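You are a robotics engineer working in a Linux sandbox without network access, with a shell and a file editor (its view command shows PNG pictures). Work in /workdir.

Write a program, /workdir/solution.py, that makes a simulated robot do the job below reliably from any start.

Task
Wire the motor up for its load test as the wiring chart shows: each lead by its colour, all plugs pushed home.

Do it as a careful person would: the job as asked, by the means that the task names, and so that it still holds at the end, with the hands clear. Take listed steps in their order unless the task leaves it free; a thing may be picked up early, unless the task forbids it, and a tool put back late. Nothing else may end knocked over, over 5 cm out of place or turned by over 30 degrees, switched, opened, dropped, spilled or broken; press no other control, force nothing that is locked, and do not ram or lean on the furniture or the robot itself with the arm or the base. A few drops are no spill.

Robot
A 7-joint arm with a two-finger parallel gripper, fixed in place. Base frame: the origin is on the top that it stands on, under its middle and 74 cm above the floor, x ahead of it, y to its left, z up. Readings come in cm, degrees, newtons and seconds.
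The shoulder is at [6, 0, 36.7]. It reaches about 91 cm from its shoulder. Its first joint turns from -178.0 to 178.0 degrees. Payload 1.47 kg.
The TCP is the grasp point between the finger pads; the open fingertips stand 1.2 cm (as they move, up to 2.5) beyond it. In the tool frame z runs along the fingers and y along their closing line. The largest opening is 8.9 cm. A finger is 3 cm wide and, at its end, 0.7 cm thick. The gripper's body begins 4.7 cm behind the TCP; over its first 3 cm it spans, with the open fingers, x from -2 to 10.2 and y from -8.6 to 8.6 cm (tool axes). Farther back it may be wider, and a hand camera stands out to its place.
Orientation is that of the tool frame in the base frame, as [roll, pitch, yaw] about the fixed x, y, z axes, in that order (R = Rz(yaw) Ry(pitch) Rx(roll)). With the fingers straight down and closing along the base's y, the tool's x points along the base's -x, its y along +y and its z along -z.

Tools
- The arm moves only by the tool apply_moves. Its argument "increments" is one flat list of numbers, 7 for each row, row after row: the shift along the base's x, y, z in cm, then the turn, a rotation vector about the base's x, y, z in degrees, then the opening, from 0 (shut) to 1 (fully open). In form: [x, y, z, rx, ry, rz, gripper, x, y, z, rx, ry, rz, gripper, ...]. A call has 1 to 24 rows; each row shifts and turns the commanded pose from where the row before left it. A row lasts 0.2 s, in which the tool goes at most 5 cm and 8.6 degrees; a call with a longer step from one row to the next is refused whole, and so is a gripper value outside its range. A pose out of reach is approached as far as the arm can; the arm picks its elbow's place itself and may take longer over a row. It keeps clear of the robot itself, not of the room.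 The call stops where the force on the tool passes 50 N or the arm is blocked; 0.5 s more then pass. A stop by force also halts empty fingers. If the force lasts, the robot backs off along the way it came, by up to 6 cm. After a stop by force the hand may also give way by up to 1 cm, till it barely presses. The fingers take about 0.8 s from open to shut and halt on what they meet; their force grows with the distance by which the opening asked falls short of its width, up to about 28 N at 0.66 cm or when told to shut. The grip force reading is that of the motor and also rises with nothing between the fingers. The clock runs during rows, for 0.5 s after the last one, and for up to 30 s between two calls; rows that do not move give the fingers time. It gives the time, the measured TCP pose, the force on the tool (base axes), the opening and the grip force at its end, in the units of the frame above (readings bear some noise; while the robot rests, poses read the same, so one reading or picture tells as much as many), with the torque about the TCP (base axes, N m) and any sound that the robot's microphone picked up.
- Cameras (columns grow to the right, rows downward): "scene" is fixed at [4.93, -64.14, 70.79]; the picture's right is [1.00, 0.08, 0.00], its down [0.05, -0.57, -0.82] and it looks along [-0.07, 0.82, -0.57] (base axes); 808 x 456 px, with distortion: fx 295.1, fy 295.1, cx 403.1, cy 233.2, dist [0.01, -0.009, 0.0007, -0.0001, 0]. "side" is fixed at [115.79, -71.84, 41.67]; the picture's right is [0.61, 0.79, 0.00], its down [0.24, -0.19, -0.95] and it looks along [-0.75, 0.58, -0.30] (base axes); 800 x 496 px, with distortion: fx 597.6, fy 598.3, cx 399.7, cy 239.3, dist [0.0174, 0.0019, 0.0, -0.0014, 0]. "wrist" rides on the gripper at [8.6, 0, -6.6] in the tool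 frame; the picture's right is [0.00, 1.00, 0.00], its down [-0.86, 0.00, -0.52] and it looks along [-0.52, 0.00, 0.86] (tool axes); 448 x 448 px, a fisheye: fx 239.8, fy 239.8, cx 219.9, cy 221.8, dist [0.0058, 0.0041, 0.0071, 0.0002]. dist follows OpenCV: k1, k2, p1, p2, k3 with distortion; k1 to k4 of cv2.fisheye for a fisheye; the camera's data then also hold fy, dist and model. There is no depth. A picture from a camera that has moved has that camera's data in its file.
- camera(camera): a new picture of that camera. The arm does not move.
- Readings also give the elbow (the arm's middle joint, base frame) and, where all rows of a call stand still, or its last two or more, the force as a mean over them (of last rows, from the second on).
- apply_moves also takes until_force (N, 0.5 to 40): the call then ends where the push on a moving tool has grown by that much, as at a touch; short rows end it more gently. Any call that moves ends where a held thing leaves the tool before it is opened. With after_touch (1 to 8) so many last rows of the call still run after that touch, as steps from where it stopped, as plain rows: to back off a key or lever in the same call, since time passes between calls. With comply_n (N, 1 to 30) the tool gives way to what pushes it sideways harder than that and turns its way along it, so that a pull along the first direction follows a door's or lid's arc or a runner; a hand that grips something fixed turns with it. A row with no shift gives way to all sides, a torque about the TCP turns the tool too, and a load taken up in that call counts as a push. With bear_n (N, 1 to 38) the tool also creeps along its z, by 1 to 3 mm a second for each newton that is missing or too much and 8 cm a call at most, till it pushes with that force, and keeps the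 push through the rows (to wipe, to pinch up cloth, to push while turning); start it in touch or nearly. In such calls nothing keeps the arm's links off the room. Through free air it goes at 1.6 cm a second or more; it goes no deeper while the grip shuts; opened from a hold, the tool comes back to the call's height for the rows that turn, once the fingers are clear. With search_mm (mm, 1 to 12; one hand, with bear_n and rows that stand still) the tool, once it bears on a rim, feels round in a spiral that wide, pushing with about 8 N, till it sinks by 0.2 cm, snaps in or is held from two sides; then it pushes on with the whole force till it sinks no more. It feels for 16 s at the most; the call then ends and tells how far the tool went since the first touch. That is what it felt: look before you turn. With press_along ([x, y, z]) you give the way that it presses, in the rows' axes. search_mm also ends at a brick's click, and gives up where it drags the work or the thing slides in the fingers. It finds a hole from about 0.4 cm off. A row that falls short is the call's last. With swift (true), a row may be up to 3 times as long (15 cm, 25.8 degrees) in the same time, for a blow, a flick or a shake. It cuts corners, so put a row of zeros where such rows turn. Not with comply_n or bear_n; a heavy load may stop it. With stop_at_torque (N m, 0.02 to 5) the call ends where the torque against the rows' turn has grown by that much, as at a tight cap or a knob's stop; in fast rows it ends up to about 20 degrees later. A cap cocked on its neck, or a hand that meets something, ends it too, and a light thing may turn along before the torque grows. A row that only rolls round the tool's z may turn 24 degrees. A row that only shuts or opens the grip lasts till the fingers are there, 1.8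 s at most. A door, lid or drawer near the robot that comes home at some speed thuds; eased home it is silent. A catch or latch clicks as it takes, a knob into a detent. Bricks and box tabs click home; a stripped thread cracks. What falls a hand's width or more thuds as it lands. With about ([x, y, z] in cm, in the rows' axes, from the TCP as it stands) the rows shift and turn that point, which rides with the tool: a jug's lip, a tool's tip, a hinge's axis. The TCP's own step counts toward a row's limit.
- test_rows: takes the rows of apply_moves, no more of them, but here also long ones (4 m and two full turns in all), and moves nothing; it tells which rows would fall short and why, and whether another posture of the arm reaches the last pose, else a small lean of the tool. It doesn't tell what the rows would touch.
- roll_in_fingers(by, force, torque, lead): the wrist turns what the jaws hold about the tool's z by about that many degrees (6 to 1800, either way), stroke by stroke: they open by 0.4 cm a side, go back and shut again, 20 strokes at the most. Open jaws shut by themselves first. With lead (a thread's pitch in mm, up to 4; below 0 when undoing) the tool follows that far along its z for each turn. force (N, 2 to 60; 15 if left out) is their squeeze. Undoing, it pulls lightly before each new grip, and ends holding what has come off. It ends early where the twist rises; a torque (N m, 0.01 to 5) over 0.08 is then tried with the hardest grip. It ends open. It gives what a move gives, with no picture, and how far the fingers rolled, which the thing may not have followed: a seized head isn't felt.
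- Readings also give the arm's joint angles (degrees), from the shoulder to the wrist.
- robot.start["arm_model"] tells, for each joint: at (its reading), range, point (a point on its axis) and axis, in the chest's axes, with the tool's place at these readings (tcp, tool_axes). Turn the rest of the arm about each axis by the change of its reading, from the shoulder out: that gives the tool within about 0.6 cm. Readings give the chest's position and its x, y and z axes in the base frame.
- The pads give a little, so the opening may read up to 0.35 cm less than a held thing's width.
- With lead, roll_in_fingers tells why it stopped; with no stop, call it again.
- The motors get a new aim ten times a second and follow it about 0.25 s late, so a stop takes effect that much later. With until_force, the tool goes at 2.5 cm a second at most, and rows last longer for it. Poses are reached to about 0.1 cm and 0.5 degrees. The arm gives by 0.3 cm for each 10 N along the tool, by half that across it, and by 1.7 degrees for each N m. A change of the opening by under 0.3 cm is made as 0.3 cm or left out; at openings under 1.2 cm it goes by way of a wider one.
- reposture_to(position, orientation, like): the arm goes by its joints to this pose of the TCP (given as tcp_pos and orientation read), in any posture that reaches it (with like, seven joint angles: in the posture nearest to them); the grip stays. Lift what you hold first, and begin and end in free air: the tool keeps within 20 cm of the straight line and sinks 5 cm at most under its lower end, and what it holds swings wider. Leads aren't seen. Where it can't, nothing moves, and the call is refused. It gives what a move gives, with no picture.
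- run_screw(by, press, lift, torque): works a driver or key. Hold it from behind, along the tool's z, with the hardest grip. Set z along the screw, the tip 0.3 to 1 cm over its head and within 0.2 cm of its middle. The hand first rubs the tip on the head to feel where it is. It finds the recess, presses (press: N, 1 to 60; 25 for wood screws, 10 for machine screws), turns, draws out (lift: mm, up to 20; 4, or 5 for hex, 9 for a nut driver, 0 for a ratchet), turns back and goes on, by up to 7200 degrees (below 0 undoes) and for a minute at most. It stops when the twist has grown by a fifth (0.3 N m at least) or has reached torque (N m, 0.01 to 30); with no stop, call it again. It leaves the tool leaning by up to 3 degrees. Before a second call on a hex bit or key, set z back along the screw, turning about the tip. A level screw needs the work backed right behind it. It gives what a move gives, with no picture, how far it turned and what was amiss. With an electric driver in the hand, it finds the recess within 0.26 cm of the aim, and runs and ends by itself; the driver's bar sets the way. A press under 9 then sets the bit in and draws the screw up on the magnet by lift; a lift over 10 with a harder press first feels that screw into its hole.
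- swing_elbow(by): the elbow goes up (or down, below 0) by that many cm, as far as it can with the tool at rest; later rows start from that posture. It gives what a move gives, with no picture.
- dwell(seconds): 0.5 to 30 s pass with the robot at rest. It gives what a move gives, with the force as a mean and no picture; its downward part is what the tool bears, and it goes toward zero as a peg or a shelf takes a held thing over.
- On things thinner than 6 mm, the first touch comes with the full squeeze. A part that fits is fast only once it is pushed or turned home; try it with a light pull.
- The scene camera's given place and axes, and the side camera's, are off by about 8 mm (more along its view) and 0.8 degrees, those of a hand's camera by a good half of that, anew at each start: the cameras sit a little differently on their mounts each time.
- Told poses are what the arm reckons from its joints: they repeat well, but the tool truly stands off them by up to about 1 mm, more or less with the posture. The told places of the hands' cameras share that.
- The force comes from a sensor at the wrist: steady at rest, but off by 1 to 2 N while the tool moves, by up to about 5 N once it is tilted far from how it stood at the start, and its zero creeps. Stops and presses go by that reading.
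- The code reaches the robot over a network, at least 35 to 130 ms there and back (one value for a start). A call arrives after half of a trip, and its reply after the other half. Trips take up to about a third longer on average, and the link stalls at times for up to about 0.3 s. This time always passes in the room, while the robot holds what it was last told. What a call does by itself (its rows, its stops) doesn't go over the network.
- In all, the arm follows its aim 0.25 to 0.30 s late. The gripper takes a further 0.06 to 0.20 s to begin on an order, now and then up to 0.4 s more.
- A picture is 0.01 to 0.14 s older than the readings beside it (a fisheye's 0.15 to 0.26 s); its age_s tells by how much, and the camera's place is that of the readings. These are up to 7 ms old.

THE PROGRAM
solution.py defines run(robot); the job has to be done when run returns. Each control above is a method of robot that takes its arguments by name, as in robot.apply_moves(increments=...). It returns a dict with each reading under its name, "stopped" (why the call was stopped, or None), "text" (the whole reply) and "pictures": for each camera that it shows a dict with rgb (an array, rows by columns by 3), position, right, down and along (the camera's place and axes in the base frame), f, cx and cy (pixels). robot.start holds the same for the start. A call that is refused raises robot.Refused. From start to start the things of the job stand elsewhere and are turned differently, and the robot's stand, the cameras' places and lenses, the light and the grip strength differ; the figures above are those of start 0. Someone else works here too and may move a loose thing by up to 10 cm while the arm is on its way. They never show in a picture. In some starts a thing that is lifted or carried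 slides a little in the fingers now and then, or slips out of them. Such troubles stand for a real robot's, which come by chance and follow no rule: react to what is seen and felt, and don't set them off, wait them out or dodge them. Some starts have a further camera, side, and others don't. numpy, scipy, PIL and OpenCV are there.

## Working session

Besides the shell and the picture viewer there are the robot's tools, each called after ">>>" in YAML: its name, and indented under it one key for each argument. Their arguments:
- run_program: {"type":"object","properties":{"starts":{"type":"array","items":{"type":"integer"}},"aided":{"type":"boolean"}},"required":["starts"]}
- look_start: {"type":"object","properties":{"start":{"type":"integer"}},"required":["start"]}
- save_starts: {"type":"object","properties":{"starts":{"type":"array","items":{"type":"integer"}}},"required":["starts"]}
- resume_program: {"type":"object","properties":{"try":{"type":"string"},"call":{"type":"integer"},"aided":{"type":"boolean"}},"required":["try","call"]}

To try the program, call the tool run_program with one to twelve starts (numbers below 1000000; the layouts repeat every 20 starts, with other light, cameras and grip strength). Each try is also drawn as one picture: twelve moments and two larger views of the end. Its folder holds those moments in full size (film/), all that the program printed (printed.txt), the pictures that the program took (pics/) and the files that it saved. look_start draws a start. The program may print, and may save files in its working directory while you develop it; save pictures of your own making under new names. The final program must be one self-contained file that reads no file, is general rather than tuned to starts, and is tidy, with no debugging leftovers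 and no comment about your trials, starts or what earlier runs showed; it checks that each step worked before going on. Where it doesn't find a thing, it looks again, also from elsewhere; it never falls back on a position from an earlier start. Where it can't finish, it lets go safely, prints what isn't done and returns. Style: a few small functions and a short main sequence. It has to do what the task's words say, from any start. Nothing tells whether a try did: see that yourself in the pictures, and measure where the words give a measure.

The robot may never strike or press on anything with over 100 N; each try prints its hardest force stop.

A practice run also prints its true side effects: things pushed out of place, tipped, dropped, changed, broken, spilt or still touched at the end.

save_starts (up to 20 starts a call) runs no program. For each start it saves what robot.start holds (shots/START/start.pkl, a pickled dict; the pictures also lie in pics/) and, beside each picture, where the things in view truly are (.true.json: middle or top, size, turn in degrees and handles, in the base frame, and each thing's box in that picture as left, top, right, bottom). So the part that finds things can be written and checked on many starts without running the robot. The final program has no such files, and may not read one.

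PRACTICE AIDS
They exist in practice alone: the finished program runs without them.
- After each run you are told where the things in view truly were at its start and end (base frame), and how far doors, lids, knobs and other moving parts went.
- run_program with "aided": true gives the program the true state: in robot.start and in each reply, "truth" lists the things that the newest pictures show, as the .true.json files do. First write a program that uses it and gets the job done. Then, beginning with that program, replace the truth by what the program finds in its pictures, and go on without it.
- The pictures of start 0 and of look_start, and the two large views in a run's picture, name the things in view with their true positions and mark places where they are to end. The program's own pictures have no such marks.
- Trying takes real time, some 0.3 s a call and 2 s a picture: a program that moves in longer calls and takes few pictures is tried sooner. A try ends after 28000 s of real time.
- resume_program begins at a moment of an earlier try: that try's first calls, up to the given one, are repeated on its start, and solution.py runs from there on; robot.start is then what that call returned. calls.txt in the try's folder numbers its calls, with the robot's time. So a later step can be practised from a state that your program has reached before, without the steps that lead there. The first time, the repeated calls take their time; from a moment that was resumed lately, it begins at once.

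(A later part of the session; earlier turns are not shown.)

View /workdir/runs/040_start342/film.png

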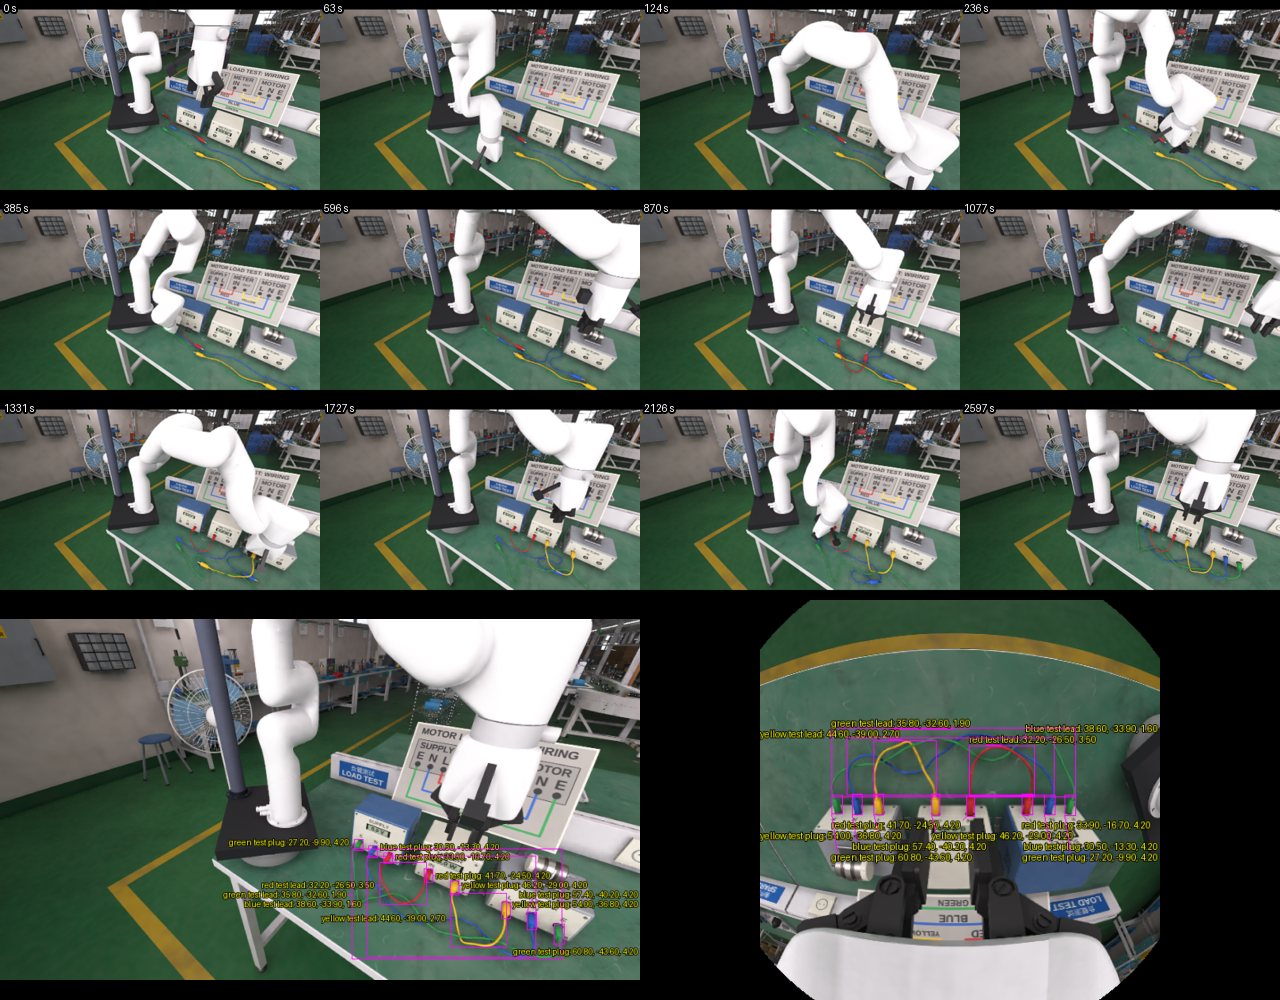

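>>> run_program:
  starts: [350,351,352,353,354,355,356,357,358,359]
  aided: false

```text
start 350: the program ran to its end; ended at 1992 s after 886 calls; force stops 1, the hardest at 50 N; side effects: none; picture: runs/041_start350/film.png
truly, at the start (base frame, cm): red test lead middle [28.3, -19.1, 0.3]; red test plug middle [14.6, -24.0, 0.7], turned 111.0 degrees; red test plug middle [42.0, -13.7, 0.7], turned 86.0 degrees; yellow test lead middle [59.9, -20.3, 0.4]; yellow test plug middle [46.4, -26.4, 0.7], turned 27.0 degrees; yellow test plug middle [73.9, -15.2, 0.7], turned -157.0 degrees; blue test lead middle [50.0, -22.3, 0.4]; blue test plug middle [22.0, -14.8, 0.7], turned -10.0 degrees; blue test plug middle [78.3, -28.7, 0.7], turned -114.0 degrees; green test lead middle [46.0, -27.3, 0.3]; green test plug middle [12.7, -34.0, 0.7], turned -153.0 degrees; green test plug middle [79.0, -20.3, 0.7], turned 168.0 degrees
truly, at the end (base frame, cm): red test lead middle [41.0, -21.2, 3.8]; red test plug middle [35.8, -12.8, 4.2], turned 0.0 degrees; red test plug middle [46.8, -12.8, 4.2], turned 0.0 degrees; yellow test lead middle [60.2, -19.8, 2.6]; yellow test plug middle [53.2, -12.8, 4.2], turned 75.0 degrees; yellow test plug middle [64.2, -12.8, 4.2], turned -22.0 degrees; blue test lead middle [50.5, -22.4, 3.0]; blue test plug middle [31.0, -12.8, 4.2], turned 91.0 degrees; blue test plug middle [69.0, -12.8, 4.2], turned 0.0 degrees; green test lead middle [48.9, -25.4, 1.5]; green test plug middle [26.2, -12.8, 4.2], turned 40.0 degrees; green test plug middle [73.8, -12.8, 4.2], turned -177.0 degrees
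Trouble: the fingers did not get all the way down
Trouble: the arm was stopped in row 1: the force on the tool passed its limit at 50 N (the readings are from after the stop); the commanded pose is now the measured one
Trouble: the fingers did not get all the way down
Trouble: the fingers did not get all the way down
Trouble: the fingers did not get all the way down
Trouble: the fingers did not get all the way down
Trouble: the blue plug did not go in
All eight plugs are home.

start 351: the program ran to its end; ended at 1800 s after 802 calls; force stops 0; side effects: none; picture: runs/041_start351/film.png
truly, at the start (base frame, cm): red test lead middle [32.4, -19.0, 0.4]; red test plug middle [17.6, -20.8, 0.7], turned 162.0 degrees; red test plug middle [47.3, -17.2, 0.7], turned 8.0 degrees; yellow test lead middle [72.8, -10.1, 0.3]; yellow test plug middle [57.9, -11.8, 0.7], turned -141.0 degrees; yellow test plug middle [87.2, -7.1, 0.7], turned -156.0 degrees; blue test lead middle [57.9, -15.8, 0.3]; blue test plug middle [29.2, -10.8, 0.7], turned -126.0 degrees; blue test plug middle [86.6, -21.8, 0.7], turned 41.0 degrees; green test lead middle [41.3, -17.6, 0.4]; green test plug middle [7.6, -19.8, 0.7], turned -152.0 degrees; green test plug middle [74.8, -15.9, 0.7], turned 5.0 degrees
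truly, at the end (base frame, cm): red test lead middle [40.4, -15.8, 2.5]; red test plug middle [35.8, -7.8, 4.2], turned 13.0 degrees; red test plug middle [46.8, -7.8, 4.2], turned -70.0 degrees; yellow test lead middle [59.7, -15.9, 3.4]; yellow test plug middle [53.2, -7.8, 4.2], turned 17.0 degrees; yellow test plug middle [64.2, -7.8, 4.2], turned -106.0 degrees; blue test lead middle [52.1, -18.0, 1.6]; blue test plug middle [31.0, -7.8, 4.2], turned 117.0 degrees; blue test plug middle [69.0, -7.8, 4.2], turned -162.0 degrees; green test lead middle [47.9, -18.0, 1.7]; green test plug middle [26.2, -7.8, 4.2], turned 43.0 degrees; green test plug middle [73.8, -7.8, 4.2], turned -45.0 degrees
Trouble: the red plug did not go in
All eight plugs are home.

start 352: the program ran to its end; ended at 1271 s after 600 calls; force stops 0; side effects: none; picture: runs/041_start352/film.png
truly, at the start (base frame, cm): red test lead middle [41.1, -4.3, 0.3]; red test plug middle [27.4, -10.4, 0.7], turned -141.0 degrees; red test plug middle [54.7, 1.7, 0.7], turned 163.0 degrees; yellow test lead middle [73.3, -5.4, 0.3]; yellow test plug middle [59.2, -10.4, 0.7], turned -124.0 degrees; yellow test plug middle [87.3, -0.4, 0.7], turned -173.0 degrees; blue test lead middle [37.7, -13.3, 0.3]; blue test plug middle [8.4, -15.2, 0.7], turned -171.0 degrees; blue test plug middle [67.1, -11.5, 0.7], turned 165.0 degrees; green test lead middle [40.9, -20.9, 0.3]; green test plug middle [7.0, -20.6, 0.7], turned -147.0 degrees; green test plug middle [74.8, -21.2, 0.7], turned -157.0 degrees
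truly, at the end (base frame, cm): red test lead middle [40.2, -6.0, 3.4]; red test plug middle [35.8, 2.2, 4.2], turned 159.0 degrees; red test plug middle [46.8, 2.2, 4.2], turned 166.0 degrees; yellow test lead middle [59.7, -6.1, 3.4]; yellow test plug middle [53.2, 2.2, 4.2], turned -6.0 degrees; yellow test plug middle [64.2, 2.2, 4.2], turned -88.0 degrees; blue test lead middle [49.3, -9.4, 1.6]; blue test plug middle [31.0, 2.2, 4.2], turned 31.0 degrees; blue test plug middle [69.0, 2.2, 4.2], turned -166.0 degrees; green test lead middle [49.9, -10.3, 1.7]; green test plug middle [26.2, 2.2, 4.2], turned -180.0 degrees; green test plug middle [73.8, 2.2, 4.2], turned -136.0 degrees
All eight plugs are home.

start 353: the program ran to its end; ended at 1577 s after 756 calls; force stops 0; side effects: none; picture: runs/041_start353/film.png
truly, at the start (base frame, cm): red test lead middle [37.1, -14.2, 0.4]; red test plug middle [23.3, -8.9, 0.7], turned -154.0 degrees; red test plug middle [51.6, -17.6, 1.0], turned 96.0 degrees; yellow test lead middle [57.9, -17.8, 0.3]; yellow test plug middle [44.2, -22.8, 0.7], turned -117.0 degrees; yellow test plug middle [72.5, -14.8, 0.7], turned 169.0 degrees; blue test lead middle [46.2, -15.5, 0.3]; blue test plug middle [17.4, -21.2, 0.7], turned -170.0 degrees; blue test plug middle [75.0, -9.8, 0.7], turned -178.0 degrees; green test lead middle [41.6, -32.5, 0.3]; green test plug middle [7.7, -31.6, 0.7], turned -148.0 degrees; green test plug middle [75.4, -33.4, 0.7], turned -158.0 degrees
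truly, at the end (base frame, cm): red test lead middle [40.2, -15.9, 2.8]; red test plug middle [35.8, -7.8, 4.2], turned 116.0 degrees; red test plug middle [46.8, -7.8, 4.2], turned -179.0 degrees; yellow test lead middle [58.2, -15.2, 2.4]; yellow test plug middle [53.2, -7.8, 4.2], turned -173.0 degrees; yellow test plug middle [64.2, -7.8, 4.2], turned -179.0 degrees; blue test lead middle [51.2, -19.4, 1.6]; blue test plug middle [31.0, -7.8, 4.2], turned 114.0 degrees; blue test plug middle [69.0, -7.8, 4.2], turned -64.0 degrees; green test lead middle [49.9, -20.9, 1.5]; green test plug middle [26.2, -7.8, 4.2], turned 78.0 degrees; green test plug middle [73.8, -7.8, 4.2], turned -176.0 degrees
Trouble: the yellow plug did not go in
All eight plugs are home.

start 354: the program ran to its end; ended at 1361 s after 628 calls; force stops 0; side effects: none; picture: runs/041_start354/film.png
truly, at the start (base frame, cm): red test lead middle [25.5, -19.2, 0.3]; red test plug middle [11.4, -14.6, 0.7], turned 177.0 degrees; red test plug middle [39.7, -23.9, 0.7], turned 121.0 degrees; yellow test lead middle [67.2, -13.8, 0.3]; yellow test plug middle [52.3, -13.5, 0.7], turned -145.0 degrees; yellow test plug middle [82.1, -14.0, 0.7], turned 167.0 degrees; blue test lead middle [47.4, -27.5, 0.3]; blue test plug middle [18.1, -29.8, 0.7], turned -170.0 degrees; blue test plug middle [76.7, -25.2, 0.7], turned 166.0 degrees; green test lead middle [46.4, -33.9, 0.3]; green test plug middle [12.5, -33.1, 0.7], turned -148.0 degrees; green test plug middle [80.3, -34.8, 0.7], turned -158.0 degrees
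truly, at the end (base frame, cm): red test lead middle [39.3, -20.4, 3.2]; red test plug middle [35.8, -12.8, 4.2], turned 9.0 degrees; red test plug middle [46.8, -12.8, 4.2], turned -141.0 degrees; yellow test lead middle [59.9, -21.0, 3.2]; yellow test plug middle [53.2, -12.8, 4.2], turned 49.0 degrees; yellow test plug middle [64.2, -12.8, 4.2], turned -95.0 degrees; blue test lead middle [50.0, -24.5, 1.4]; blue test plug middle [31.0, -12.8, 4.2], turned 159.0 degrees; blue test plug middle [69.0, -12.8, 4.2], turned -127.0 degrees; green test lead middle [49.7, -25.9, 1.5]; green test plug middle [26.2, -12.8, 4.2], turned 9.0 degrees; green test plug middle [73.8, -12.8, 4.2], turned -178.0 degrees
All eight plugs are home.

start 355: the program ran to its end; ended at 1411 s after 643 calls; force stops 0; side effects: none; picture: runs/041_start355/film.png
truly, at the start (base frame, cm): red test lead middle [30.6, -16.5, 0.3]; red test plug middle [16.2, -20.1, 0.7], turned -151.0 degrees; red test plug middle [45.1, -13.0, 0.7], turned 153.0 degrees; yellow test lead middle [73.7, -10.9, 0.3]; yellow test plug middle [59.2, -14.4, 0.7], turned -130.0 degrees; yellow test plug middle [88.1, -7.3, 0.7], turned -179.0 degrees; blue test lead middle [49.3, -20.2, 0.3]; blue test plug middle [20.4, -25.6, 0.7], turned -164.0 degrees; blue test plug middle [78.2, -14.9, 0.7], turned 172.0 degrees; green test lead middle [43.4, -28.2, 0.3]; green test plug middle [9.5, -30.3, 0.7], turned -143.0 degrees; green test plug middle [77.2, -26.2, 0.7], turned -153.0 degrees
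truly, at the end (base frame, cm): red test lead middle [40.1, -16.0, 3.2]; red test plug middle [35.8, -7.8, 4.2], turned 75.0 degrees; red test plug middle [46.8, -7.8, 4.2], turned -154.0 degrees; yellow test lead middle [57.6, -16.1, 3.9]; yellow test plug middle [53.2, -7.8, 4.2], turned -122.0 degrees; yellow test plug middle [64.2, -7.8, 4.2], turned 17.0 degrees; blue test lead middle [50.8, -19.7, 1.4]; blue test plug middle [31.0, -7.8, 4.2], turned 6.0 degrees; blue test plug middle [69.0, -7.8, 4.2], turned -136.0 degrees; green test lead middle [49.9, -20.9, 1.5]; green test plug middle [26.2, -7.8, 4.2], turned 25.0 degrees; green test plug middle [73.8, -7.8, 4.2], turned -113.0 degrees
Trouble: the fingers did not get all the way down
All eight plugs are home.

start 356: the program ran to its end; ended at 1707 s after 809 calls; force stops 0; side effects: none; picture: runs/041_start356/film.png
truly, at the start (base frame, cm): red test lead middle [22.5, -15.3, 0.3]; red test plug middle [7.7, -14.4, 0.7], turned -169.0 degrees; red test plug middle [37.4, -16.2, 0.7], turned 136.0 degrees; yellow test lead middle [61.2, -17.8, 0.3]; yellow test plug middle [46.5, -19.6, 0.7], turned -162.0 degrees; yellow test plug middle [76.1, -17.0, 0.7], turned -168.0 degrees; blue test lead middle [40.8, -25.9, 0.3]; blue test plug middle [12.1, -21.8, 0.7], turned 103.0 degrees; blue test plug middle [69.9, -29.4, 0.7], turned 68.0 degrees; green test lead middle [36.2, -24.5, 0.3]; green test plug middle [2.9, -30.6, 0.7], turned -139.0 degrees; green test plug middle [69.6, -18.7, 0.7], turned -120.0 degrees
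truly, at the end (base frame, cm): red test lead middle [40.1, -21.0, 3.4]; red test plug middle [35.8, -12.8, 4.2], turned 32.0 degrees; red test plug middle [46.8, -12.8, 4.2], turned -166.0 degrees; yellow test lead middle [59.8, -20.8, 2.8]; yellow test plug middle [53.2, -12.8, 4.2], turned 8.0 degrees; yellow test plug middle [64.2, -12.8, 4.2], turned -87.0 degrees; blue test lead middle [48.6, -21.0, 2.4]; blue test plug middle [31.0, -12.8, 4.2], turned -3.0 degrees; blue test plug middle [69.0, -12.8, 4.2], turned -158.0 degrees; green test lead middle [49.9, -24.3, 1.4]; green test plug middle [26.2, -12.8, 4.2], turned 38.0 degrees; green test plug middle [73.8, -12.8, 4.2], turned -174.0 degrees
All eight plugs are home.

start 357: the program ran to its end; ended at 1520 s after 683 calls; force stops 0; side effects: none; picture: runs/041_start357/film.png
truly, at the start (base frame, cm): red test lead middle [29.8, -11.7, 0.3]; red test plug middle [15.1, -12.9, 0.7], turned 158.0 degrees; red test plug middle [44.5, -8.4, 0.7], turned 167.0 degrees; yellow test lead middle [55.7, -17.2, 0.3]; yellow test plug middle [41.1, -19.8, 0.7], turned -134.0 degrees; yellow test plug middle [70.4, -14.6, 0.7], turned 178.0 degrees; blue test lead middle [43.0, -13.5, 0.3]; blue test plug middle [13.7, -16.7, 0.7], turned -169.0 degrees; blue test plug middle [72.2, -10.1, 0.7], turned -175.0 degrees; green test lead middle [42.7, -30.5, 0.3]; green test plug middle [8.8, -29.5, 0.7], turned -148.0 degrees; green test plug middle [76.6, -31.5, 0.7], turned -158.0 degrees
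truly, at the end (base frame, cm): red test lead middle [40.9, -16.0, 3.4]; red test plug middle [35.8, -7.8, 4.2], turned 126.0 degrees; red test plug middle [46.8, -7.8, 4.2], turned -177.0 degrees; yellow test lead middle [60.1, -15.7, 2.8]; yellow test plug middle [53.2, -7.8, 4.2], turned 88.0 degrees; yellow test plug middle [64.2, -7.8, 4.2], turned -176.0 degrees; blue test lead middle [46.2, -15.2, 2.3]; blue test plug middle [31.0, -7.8, 4.2], turned 131.0 degrees; blue test plug middle [69.0, -7.8, 4.2], turned -58.0 degrees; green test lead middle [49.8, -20.9, 1.5]; green test plug middle [26.2, -7.8, 4.2], turned 161.0 degrees; green test plug middle [73.8, -7.8, 4.2], turned 156.0 degrees
All eight plugs are home.

start 358: the program ran to its end; ended at 1983 s after 900 calls; force stops 0; side effects: none; picture: runs/041_start358/film.png
truly, at the start (base frame, cm): red test lead middle [32.6, -13.3, 0.3]; red test plug middle [18.7, -18.0, 0.7], turned 151.0 degrees; red test plug middle [46.5, -8.9, 0.7], turned 31.0 degrees; yellow test lead middle [74.9, -10.2, 0.3]; yellow test plug middle [61.2, -15.9, 0.7], turned -124.0 degrees; yellow test plug middle [88.7, -4.5, 0.7], turned -167.0 degrees; blue test lead middle [46.3, -10.9, 0.3]; blue test plug middle [17.1, -13.3, 0.7], turned 118.0 degrees; blue test plug middle [75.6, -8.7, 0.7], turned -140.0 degrees; green test lead middle [49.9, -22.7, 0.3]; green test plug middle [16.0, -21.6, 0.7], turned -148.0 degrees; green test plug middle [83.8, -23.8, 0.7], turned -158.0 degrees
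truly, at the end (base frame, cm): red test lead middle [38.5, -14.8, 4.0]; red test plug middle [35.8, -7.8, 4.2], turned -179.0 degrees; red test plug middle [46.8, -7.8, 4.2], turned -2.0 degrees; yellow test lead middle [59.9, -16.0, 3.3]; yellow test plug middle [53.2, -7.8, 4.2], turned -1.0 degrees; yellow test plug middle [64.2, -7.8, 4.2], turned -163.0 degrees; blue test lead middle [51.4, -16.8, 1.4]; blue test plug middle [31.0, -7.8, 4.2], turned 81.0 degrees; blue test plug middle [69.0, -7.8, 4.2], turned -109.0 degrees; green test lead middle [49.5, -20.7, 1.5]; green test plug middle [26.2, -7.8, 4.2], turned 139.0 degrees; green test plug middle [73.8, -7.8, 4.2], turned -178.0 degrees
Trouble: the fingers did not get all the way down
All eight plugs are home.

start 359: the program ran to its end; ended at 1529 s after 697 calls; force stops 0; side effects: none; picture: runs/041_start359/film.png
truly, at the start (base frame, cm): red test lead middle [40.2, -9.3, 0.3]; red test plug middle [25.6, -12.6, 0.7], turned -154.0 degrees; red test plug middle [54.7, -6.0, 0.7], turned 147.0 degrees; yellow test lead middle [58.6, -9.7, 0.8]; yellow test plug middle [45.0, -3.7, 0.7], turned 30.0 degrees; yellow test plug middle [72.5, -15.2, 0.7], turned -162.0 degrees; blue test lead middle [56.2, -16.6, 0.3]; blue test plug middle [27.4, -22.0, 0.7], turned 41.0 degrees; blue test plug middle [85.5, -13.3, 0.7], turned -163.0 degrees; green test lead middle [41.9, -20.6, 0.3]; green test plug middle [8.5, -15.5, 0.7], turned 179.0 degrees; green test plug middle [75.4, -25.8, 0.7], turned -178.0 degrees
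truly, at the end (base frame, cm): red test lead middle [41.8, -10.1, 3.2]; red test plug middle [35.8, -2.8, 4.2], turned 180.0 degrees; red test plug middle [46.8, -2.8, 4.2], turned -165.0 degrees; yellow test lead middle [59.0, -11.0, 3.8]; yellow test plug middle [53.2, -2.8, 4.2], turned 0.0 degrees; yellow test plug middle [64.2, -2.8, 4.2], turned -179.0 degrees; blue test lead middle [52.5, -13.4, 1.5]; blue test plug middle [31.0, -2.8, 4.2], turned 87.0 degrees; blue test plug middle [69.0, -2.8, 4.2], turned -12.0 degrees; green test lead middle [50.6, -15.4, 1.5]; green test plug middle [26.2, -2.8, 4.2], turned 131.0 degrees; green test plug middle [73.8, -2.8, 4.2], turned -28.0 degrees
All eight plugs are home.
```

```bash
cd /workdir; cmp solution.py v11final.py && echo same; cat runs/04[01]_start*/printed.txt | cut -c1-70 | sort | uniq -c; for s in 040_start340 041_start350 041_start351 041_start353; do echo == $s; timeout 130 python t32.py $s 2>&1 | grep "tcp off" | sed -E 's/tcp off.*fit/fit/; s/ring.*//' | cut -c1-80; done
```

```text
same
     20 All eight plugs are home.
      1 Trouble: the arm was stopped in row 1: the force on the tool passed it
      1 Trouble: the blue plug did not go in
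     16 Trouble: the fingers did not get all the way down
      1 Trouble: the lead is caught
      2 Trouble: the red plug did not go in
      1 Trouble: the yellow plug did not go in
== 040_start340
263 ('meter', 'IN') fit [-0.    0.05 -0.03 -0.    1.85] 0.01 
312 ('supply', 'L') fit [ 0.000e+00  6.000e-02 -1.000e-02 -0.000e+00 -1.249e+01]
347 ('supply', 'L') fit [-0.    0.05  0.07 -0.    0.57] 0.01 
393 ('meter', 'OUT') fit [ 0.    0.05 -0.03  0.    0.15] 0.01 
468 ('motor', 'L') fit [ 0.    0.05 -0.04 -0.   -1.43] 0.01 
517 ('motor', 'N') fit [-0.    0.05 -0.09 -0.    0.14] 0.01 
568 ('supply', 'N') fit [-0.    0.05 -0.21 -0.   -1.7 ] 0.01 
613 ('supply', 'E') fit [ 0.    0.04 -0.15 -0.   -2.93] 0.02 
657 ('motor', 'E') fit [ 0.    0.05 -0.07 -0.   -1.34] 0.01 
== 041_start350
228 ('meter', 'IN') fit [-0.    0.03  0.31 -0.    8.45] 0.01 
278 ('supply', 'L') fit [0.   0.03 0.06 0.   1.92] 0.01 
353 ('motor', 'L') fit [ 0.    0.03 -0.   -0.   -3.19] 0.01 
637 ('supply', 'N') fit [  0.     0.    -0.22  -0.   -13.72] 0.04 
670 ('meter', 'OUT') fit [ 0.    0.03 -0.04 -0.    0.07] 0.01 
720 ('supply', 'N') fit [ 0.    0.02 -0.14 -0.   -5.99] 0.01 
819 ('motor', 'N') fit [ 0.    0.04  0.15 -0.    2.2 ] 0.01 
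869 ('supply', 'E') fit [ 0.    0.03 -0.2  -0.   -2.5 ] 0.02 
915 ('motor', 'E') fit [ 0.    0.05 -0.04 -0.   -0.24] 0.01 
== 041_start351
387 ('supply', 'L') fit [ 0.   -0.02  0.08  0.    2.3 ] 0.01 
459 ('meter', 'IN') fit [ 0.   -0.03  0.16  0.   15.35] 0.01 
492 ('meter', 'OUT') fit [ 0.   -0.02 -0.03 -0.   -0.48] 0.01 
540 ('meter', 'IN') fit [ 0.   -0.02  0.04  0.    2.44] 0.01 
614 ('motor', 'L') fit [ 0.   -0.01 -0.   -0.   -0.83] 0.02 
664 ('supply', 'N') fit [ 0.   -0.02 -0.33 -0.   -3.93] 0.02 
734 ('motor', 'N') fit [ 0.   -0.01 -0.23 -0.   -1.22] 0.01 
786 ('supply', 'E') fit [ 0.   -0.02 -0.35 -0.   -4.28] 0.03 
830 ('motor', 'E') fit [ 0.   -0.02 -0.18 -0.   -2.89] 0.03 
== 041_start353
262 ('meter', 'IN') fit [ 0.   -0.03  0.06  0.    3.22] 0.01 
324 ('supply', 'L') fit [ 0.   -0.03  0.15  0.   -0.27] 0.01 
369 ('meter', 'OUT') fit [ 0.   -0.03 -0.02  0.   -1.36] 0.02 
417 ('motor', 'L') fit [ 0.   -0.04 -0.26  0.    8.15] 0.01 
478 ('motor', 'L') fit [ 0.   -0.03 -0.07  0.   -2.52] 0.02 
623 ('supply', 'N') fit [ 0.   -0.04 -0.19  0.   -2.43] 0.02 
669 ('motor', 'N') fit [ 0.   -0.04 -0.22 -0.   -2.77] 0.01 
720 ('supply', 'E') fit [ 0.   -0.04 -0.35 -0.   -6.94] 0.03 
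779 ('motor', 'E') fit [ 0.   -0.04 -0.28 -0.   -3.4 ] 0.02 
```

View /workdir/runs/041_start350/film.png

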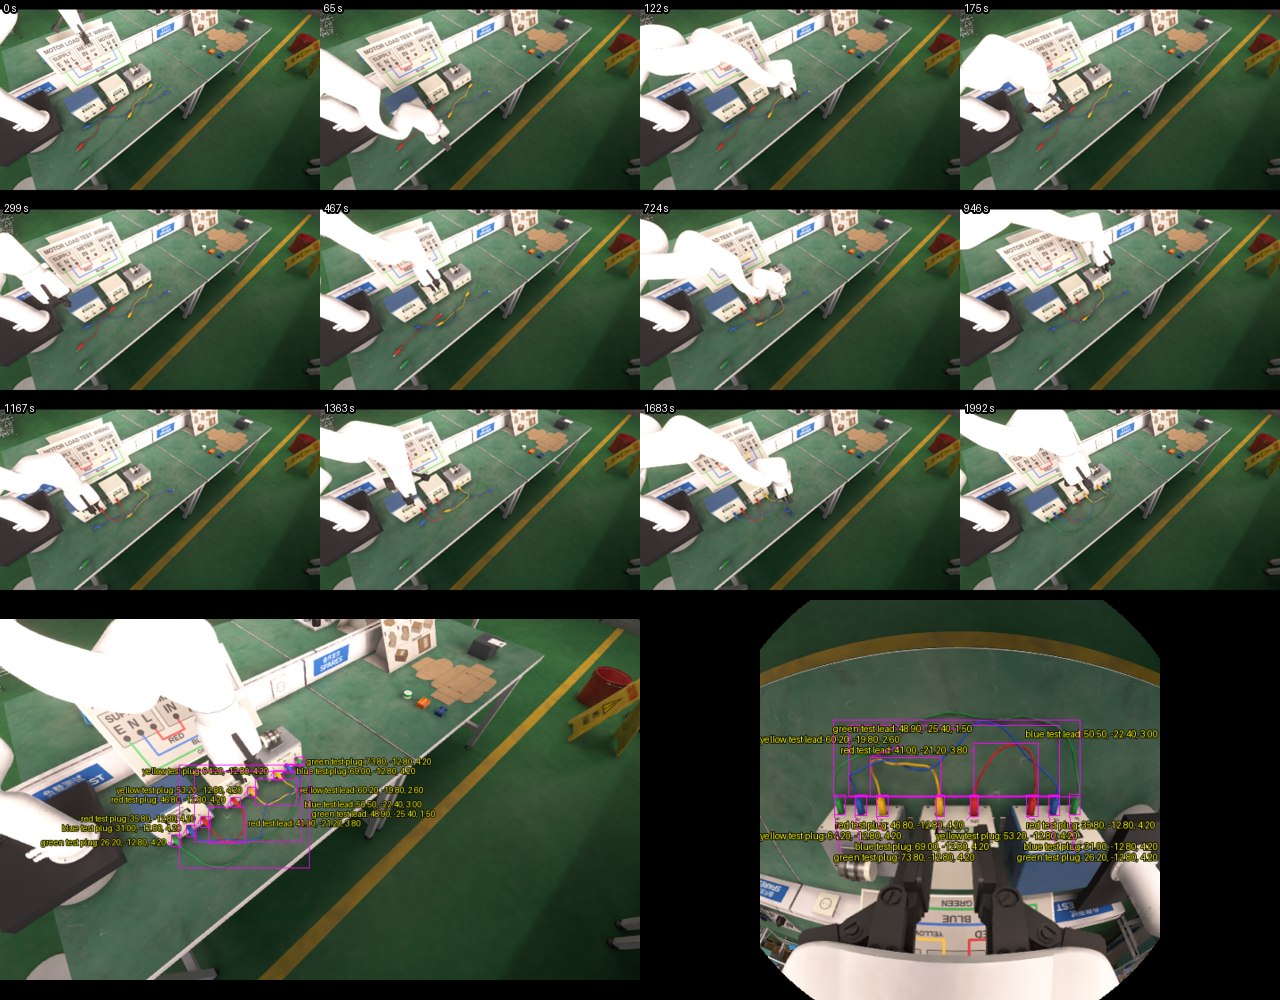

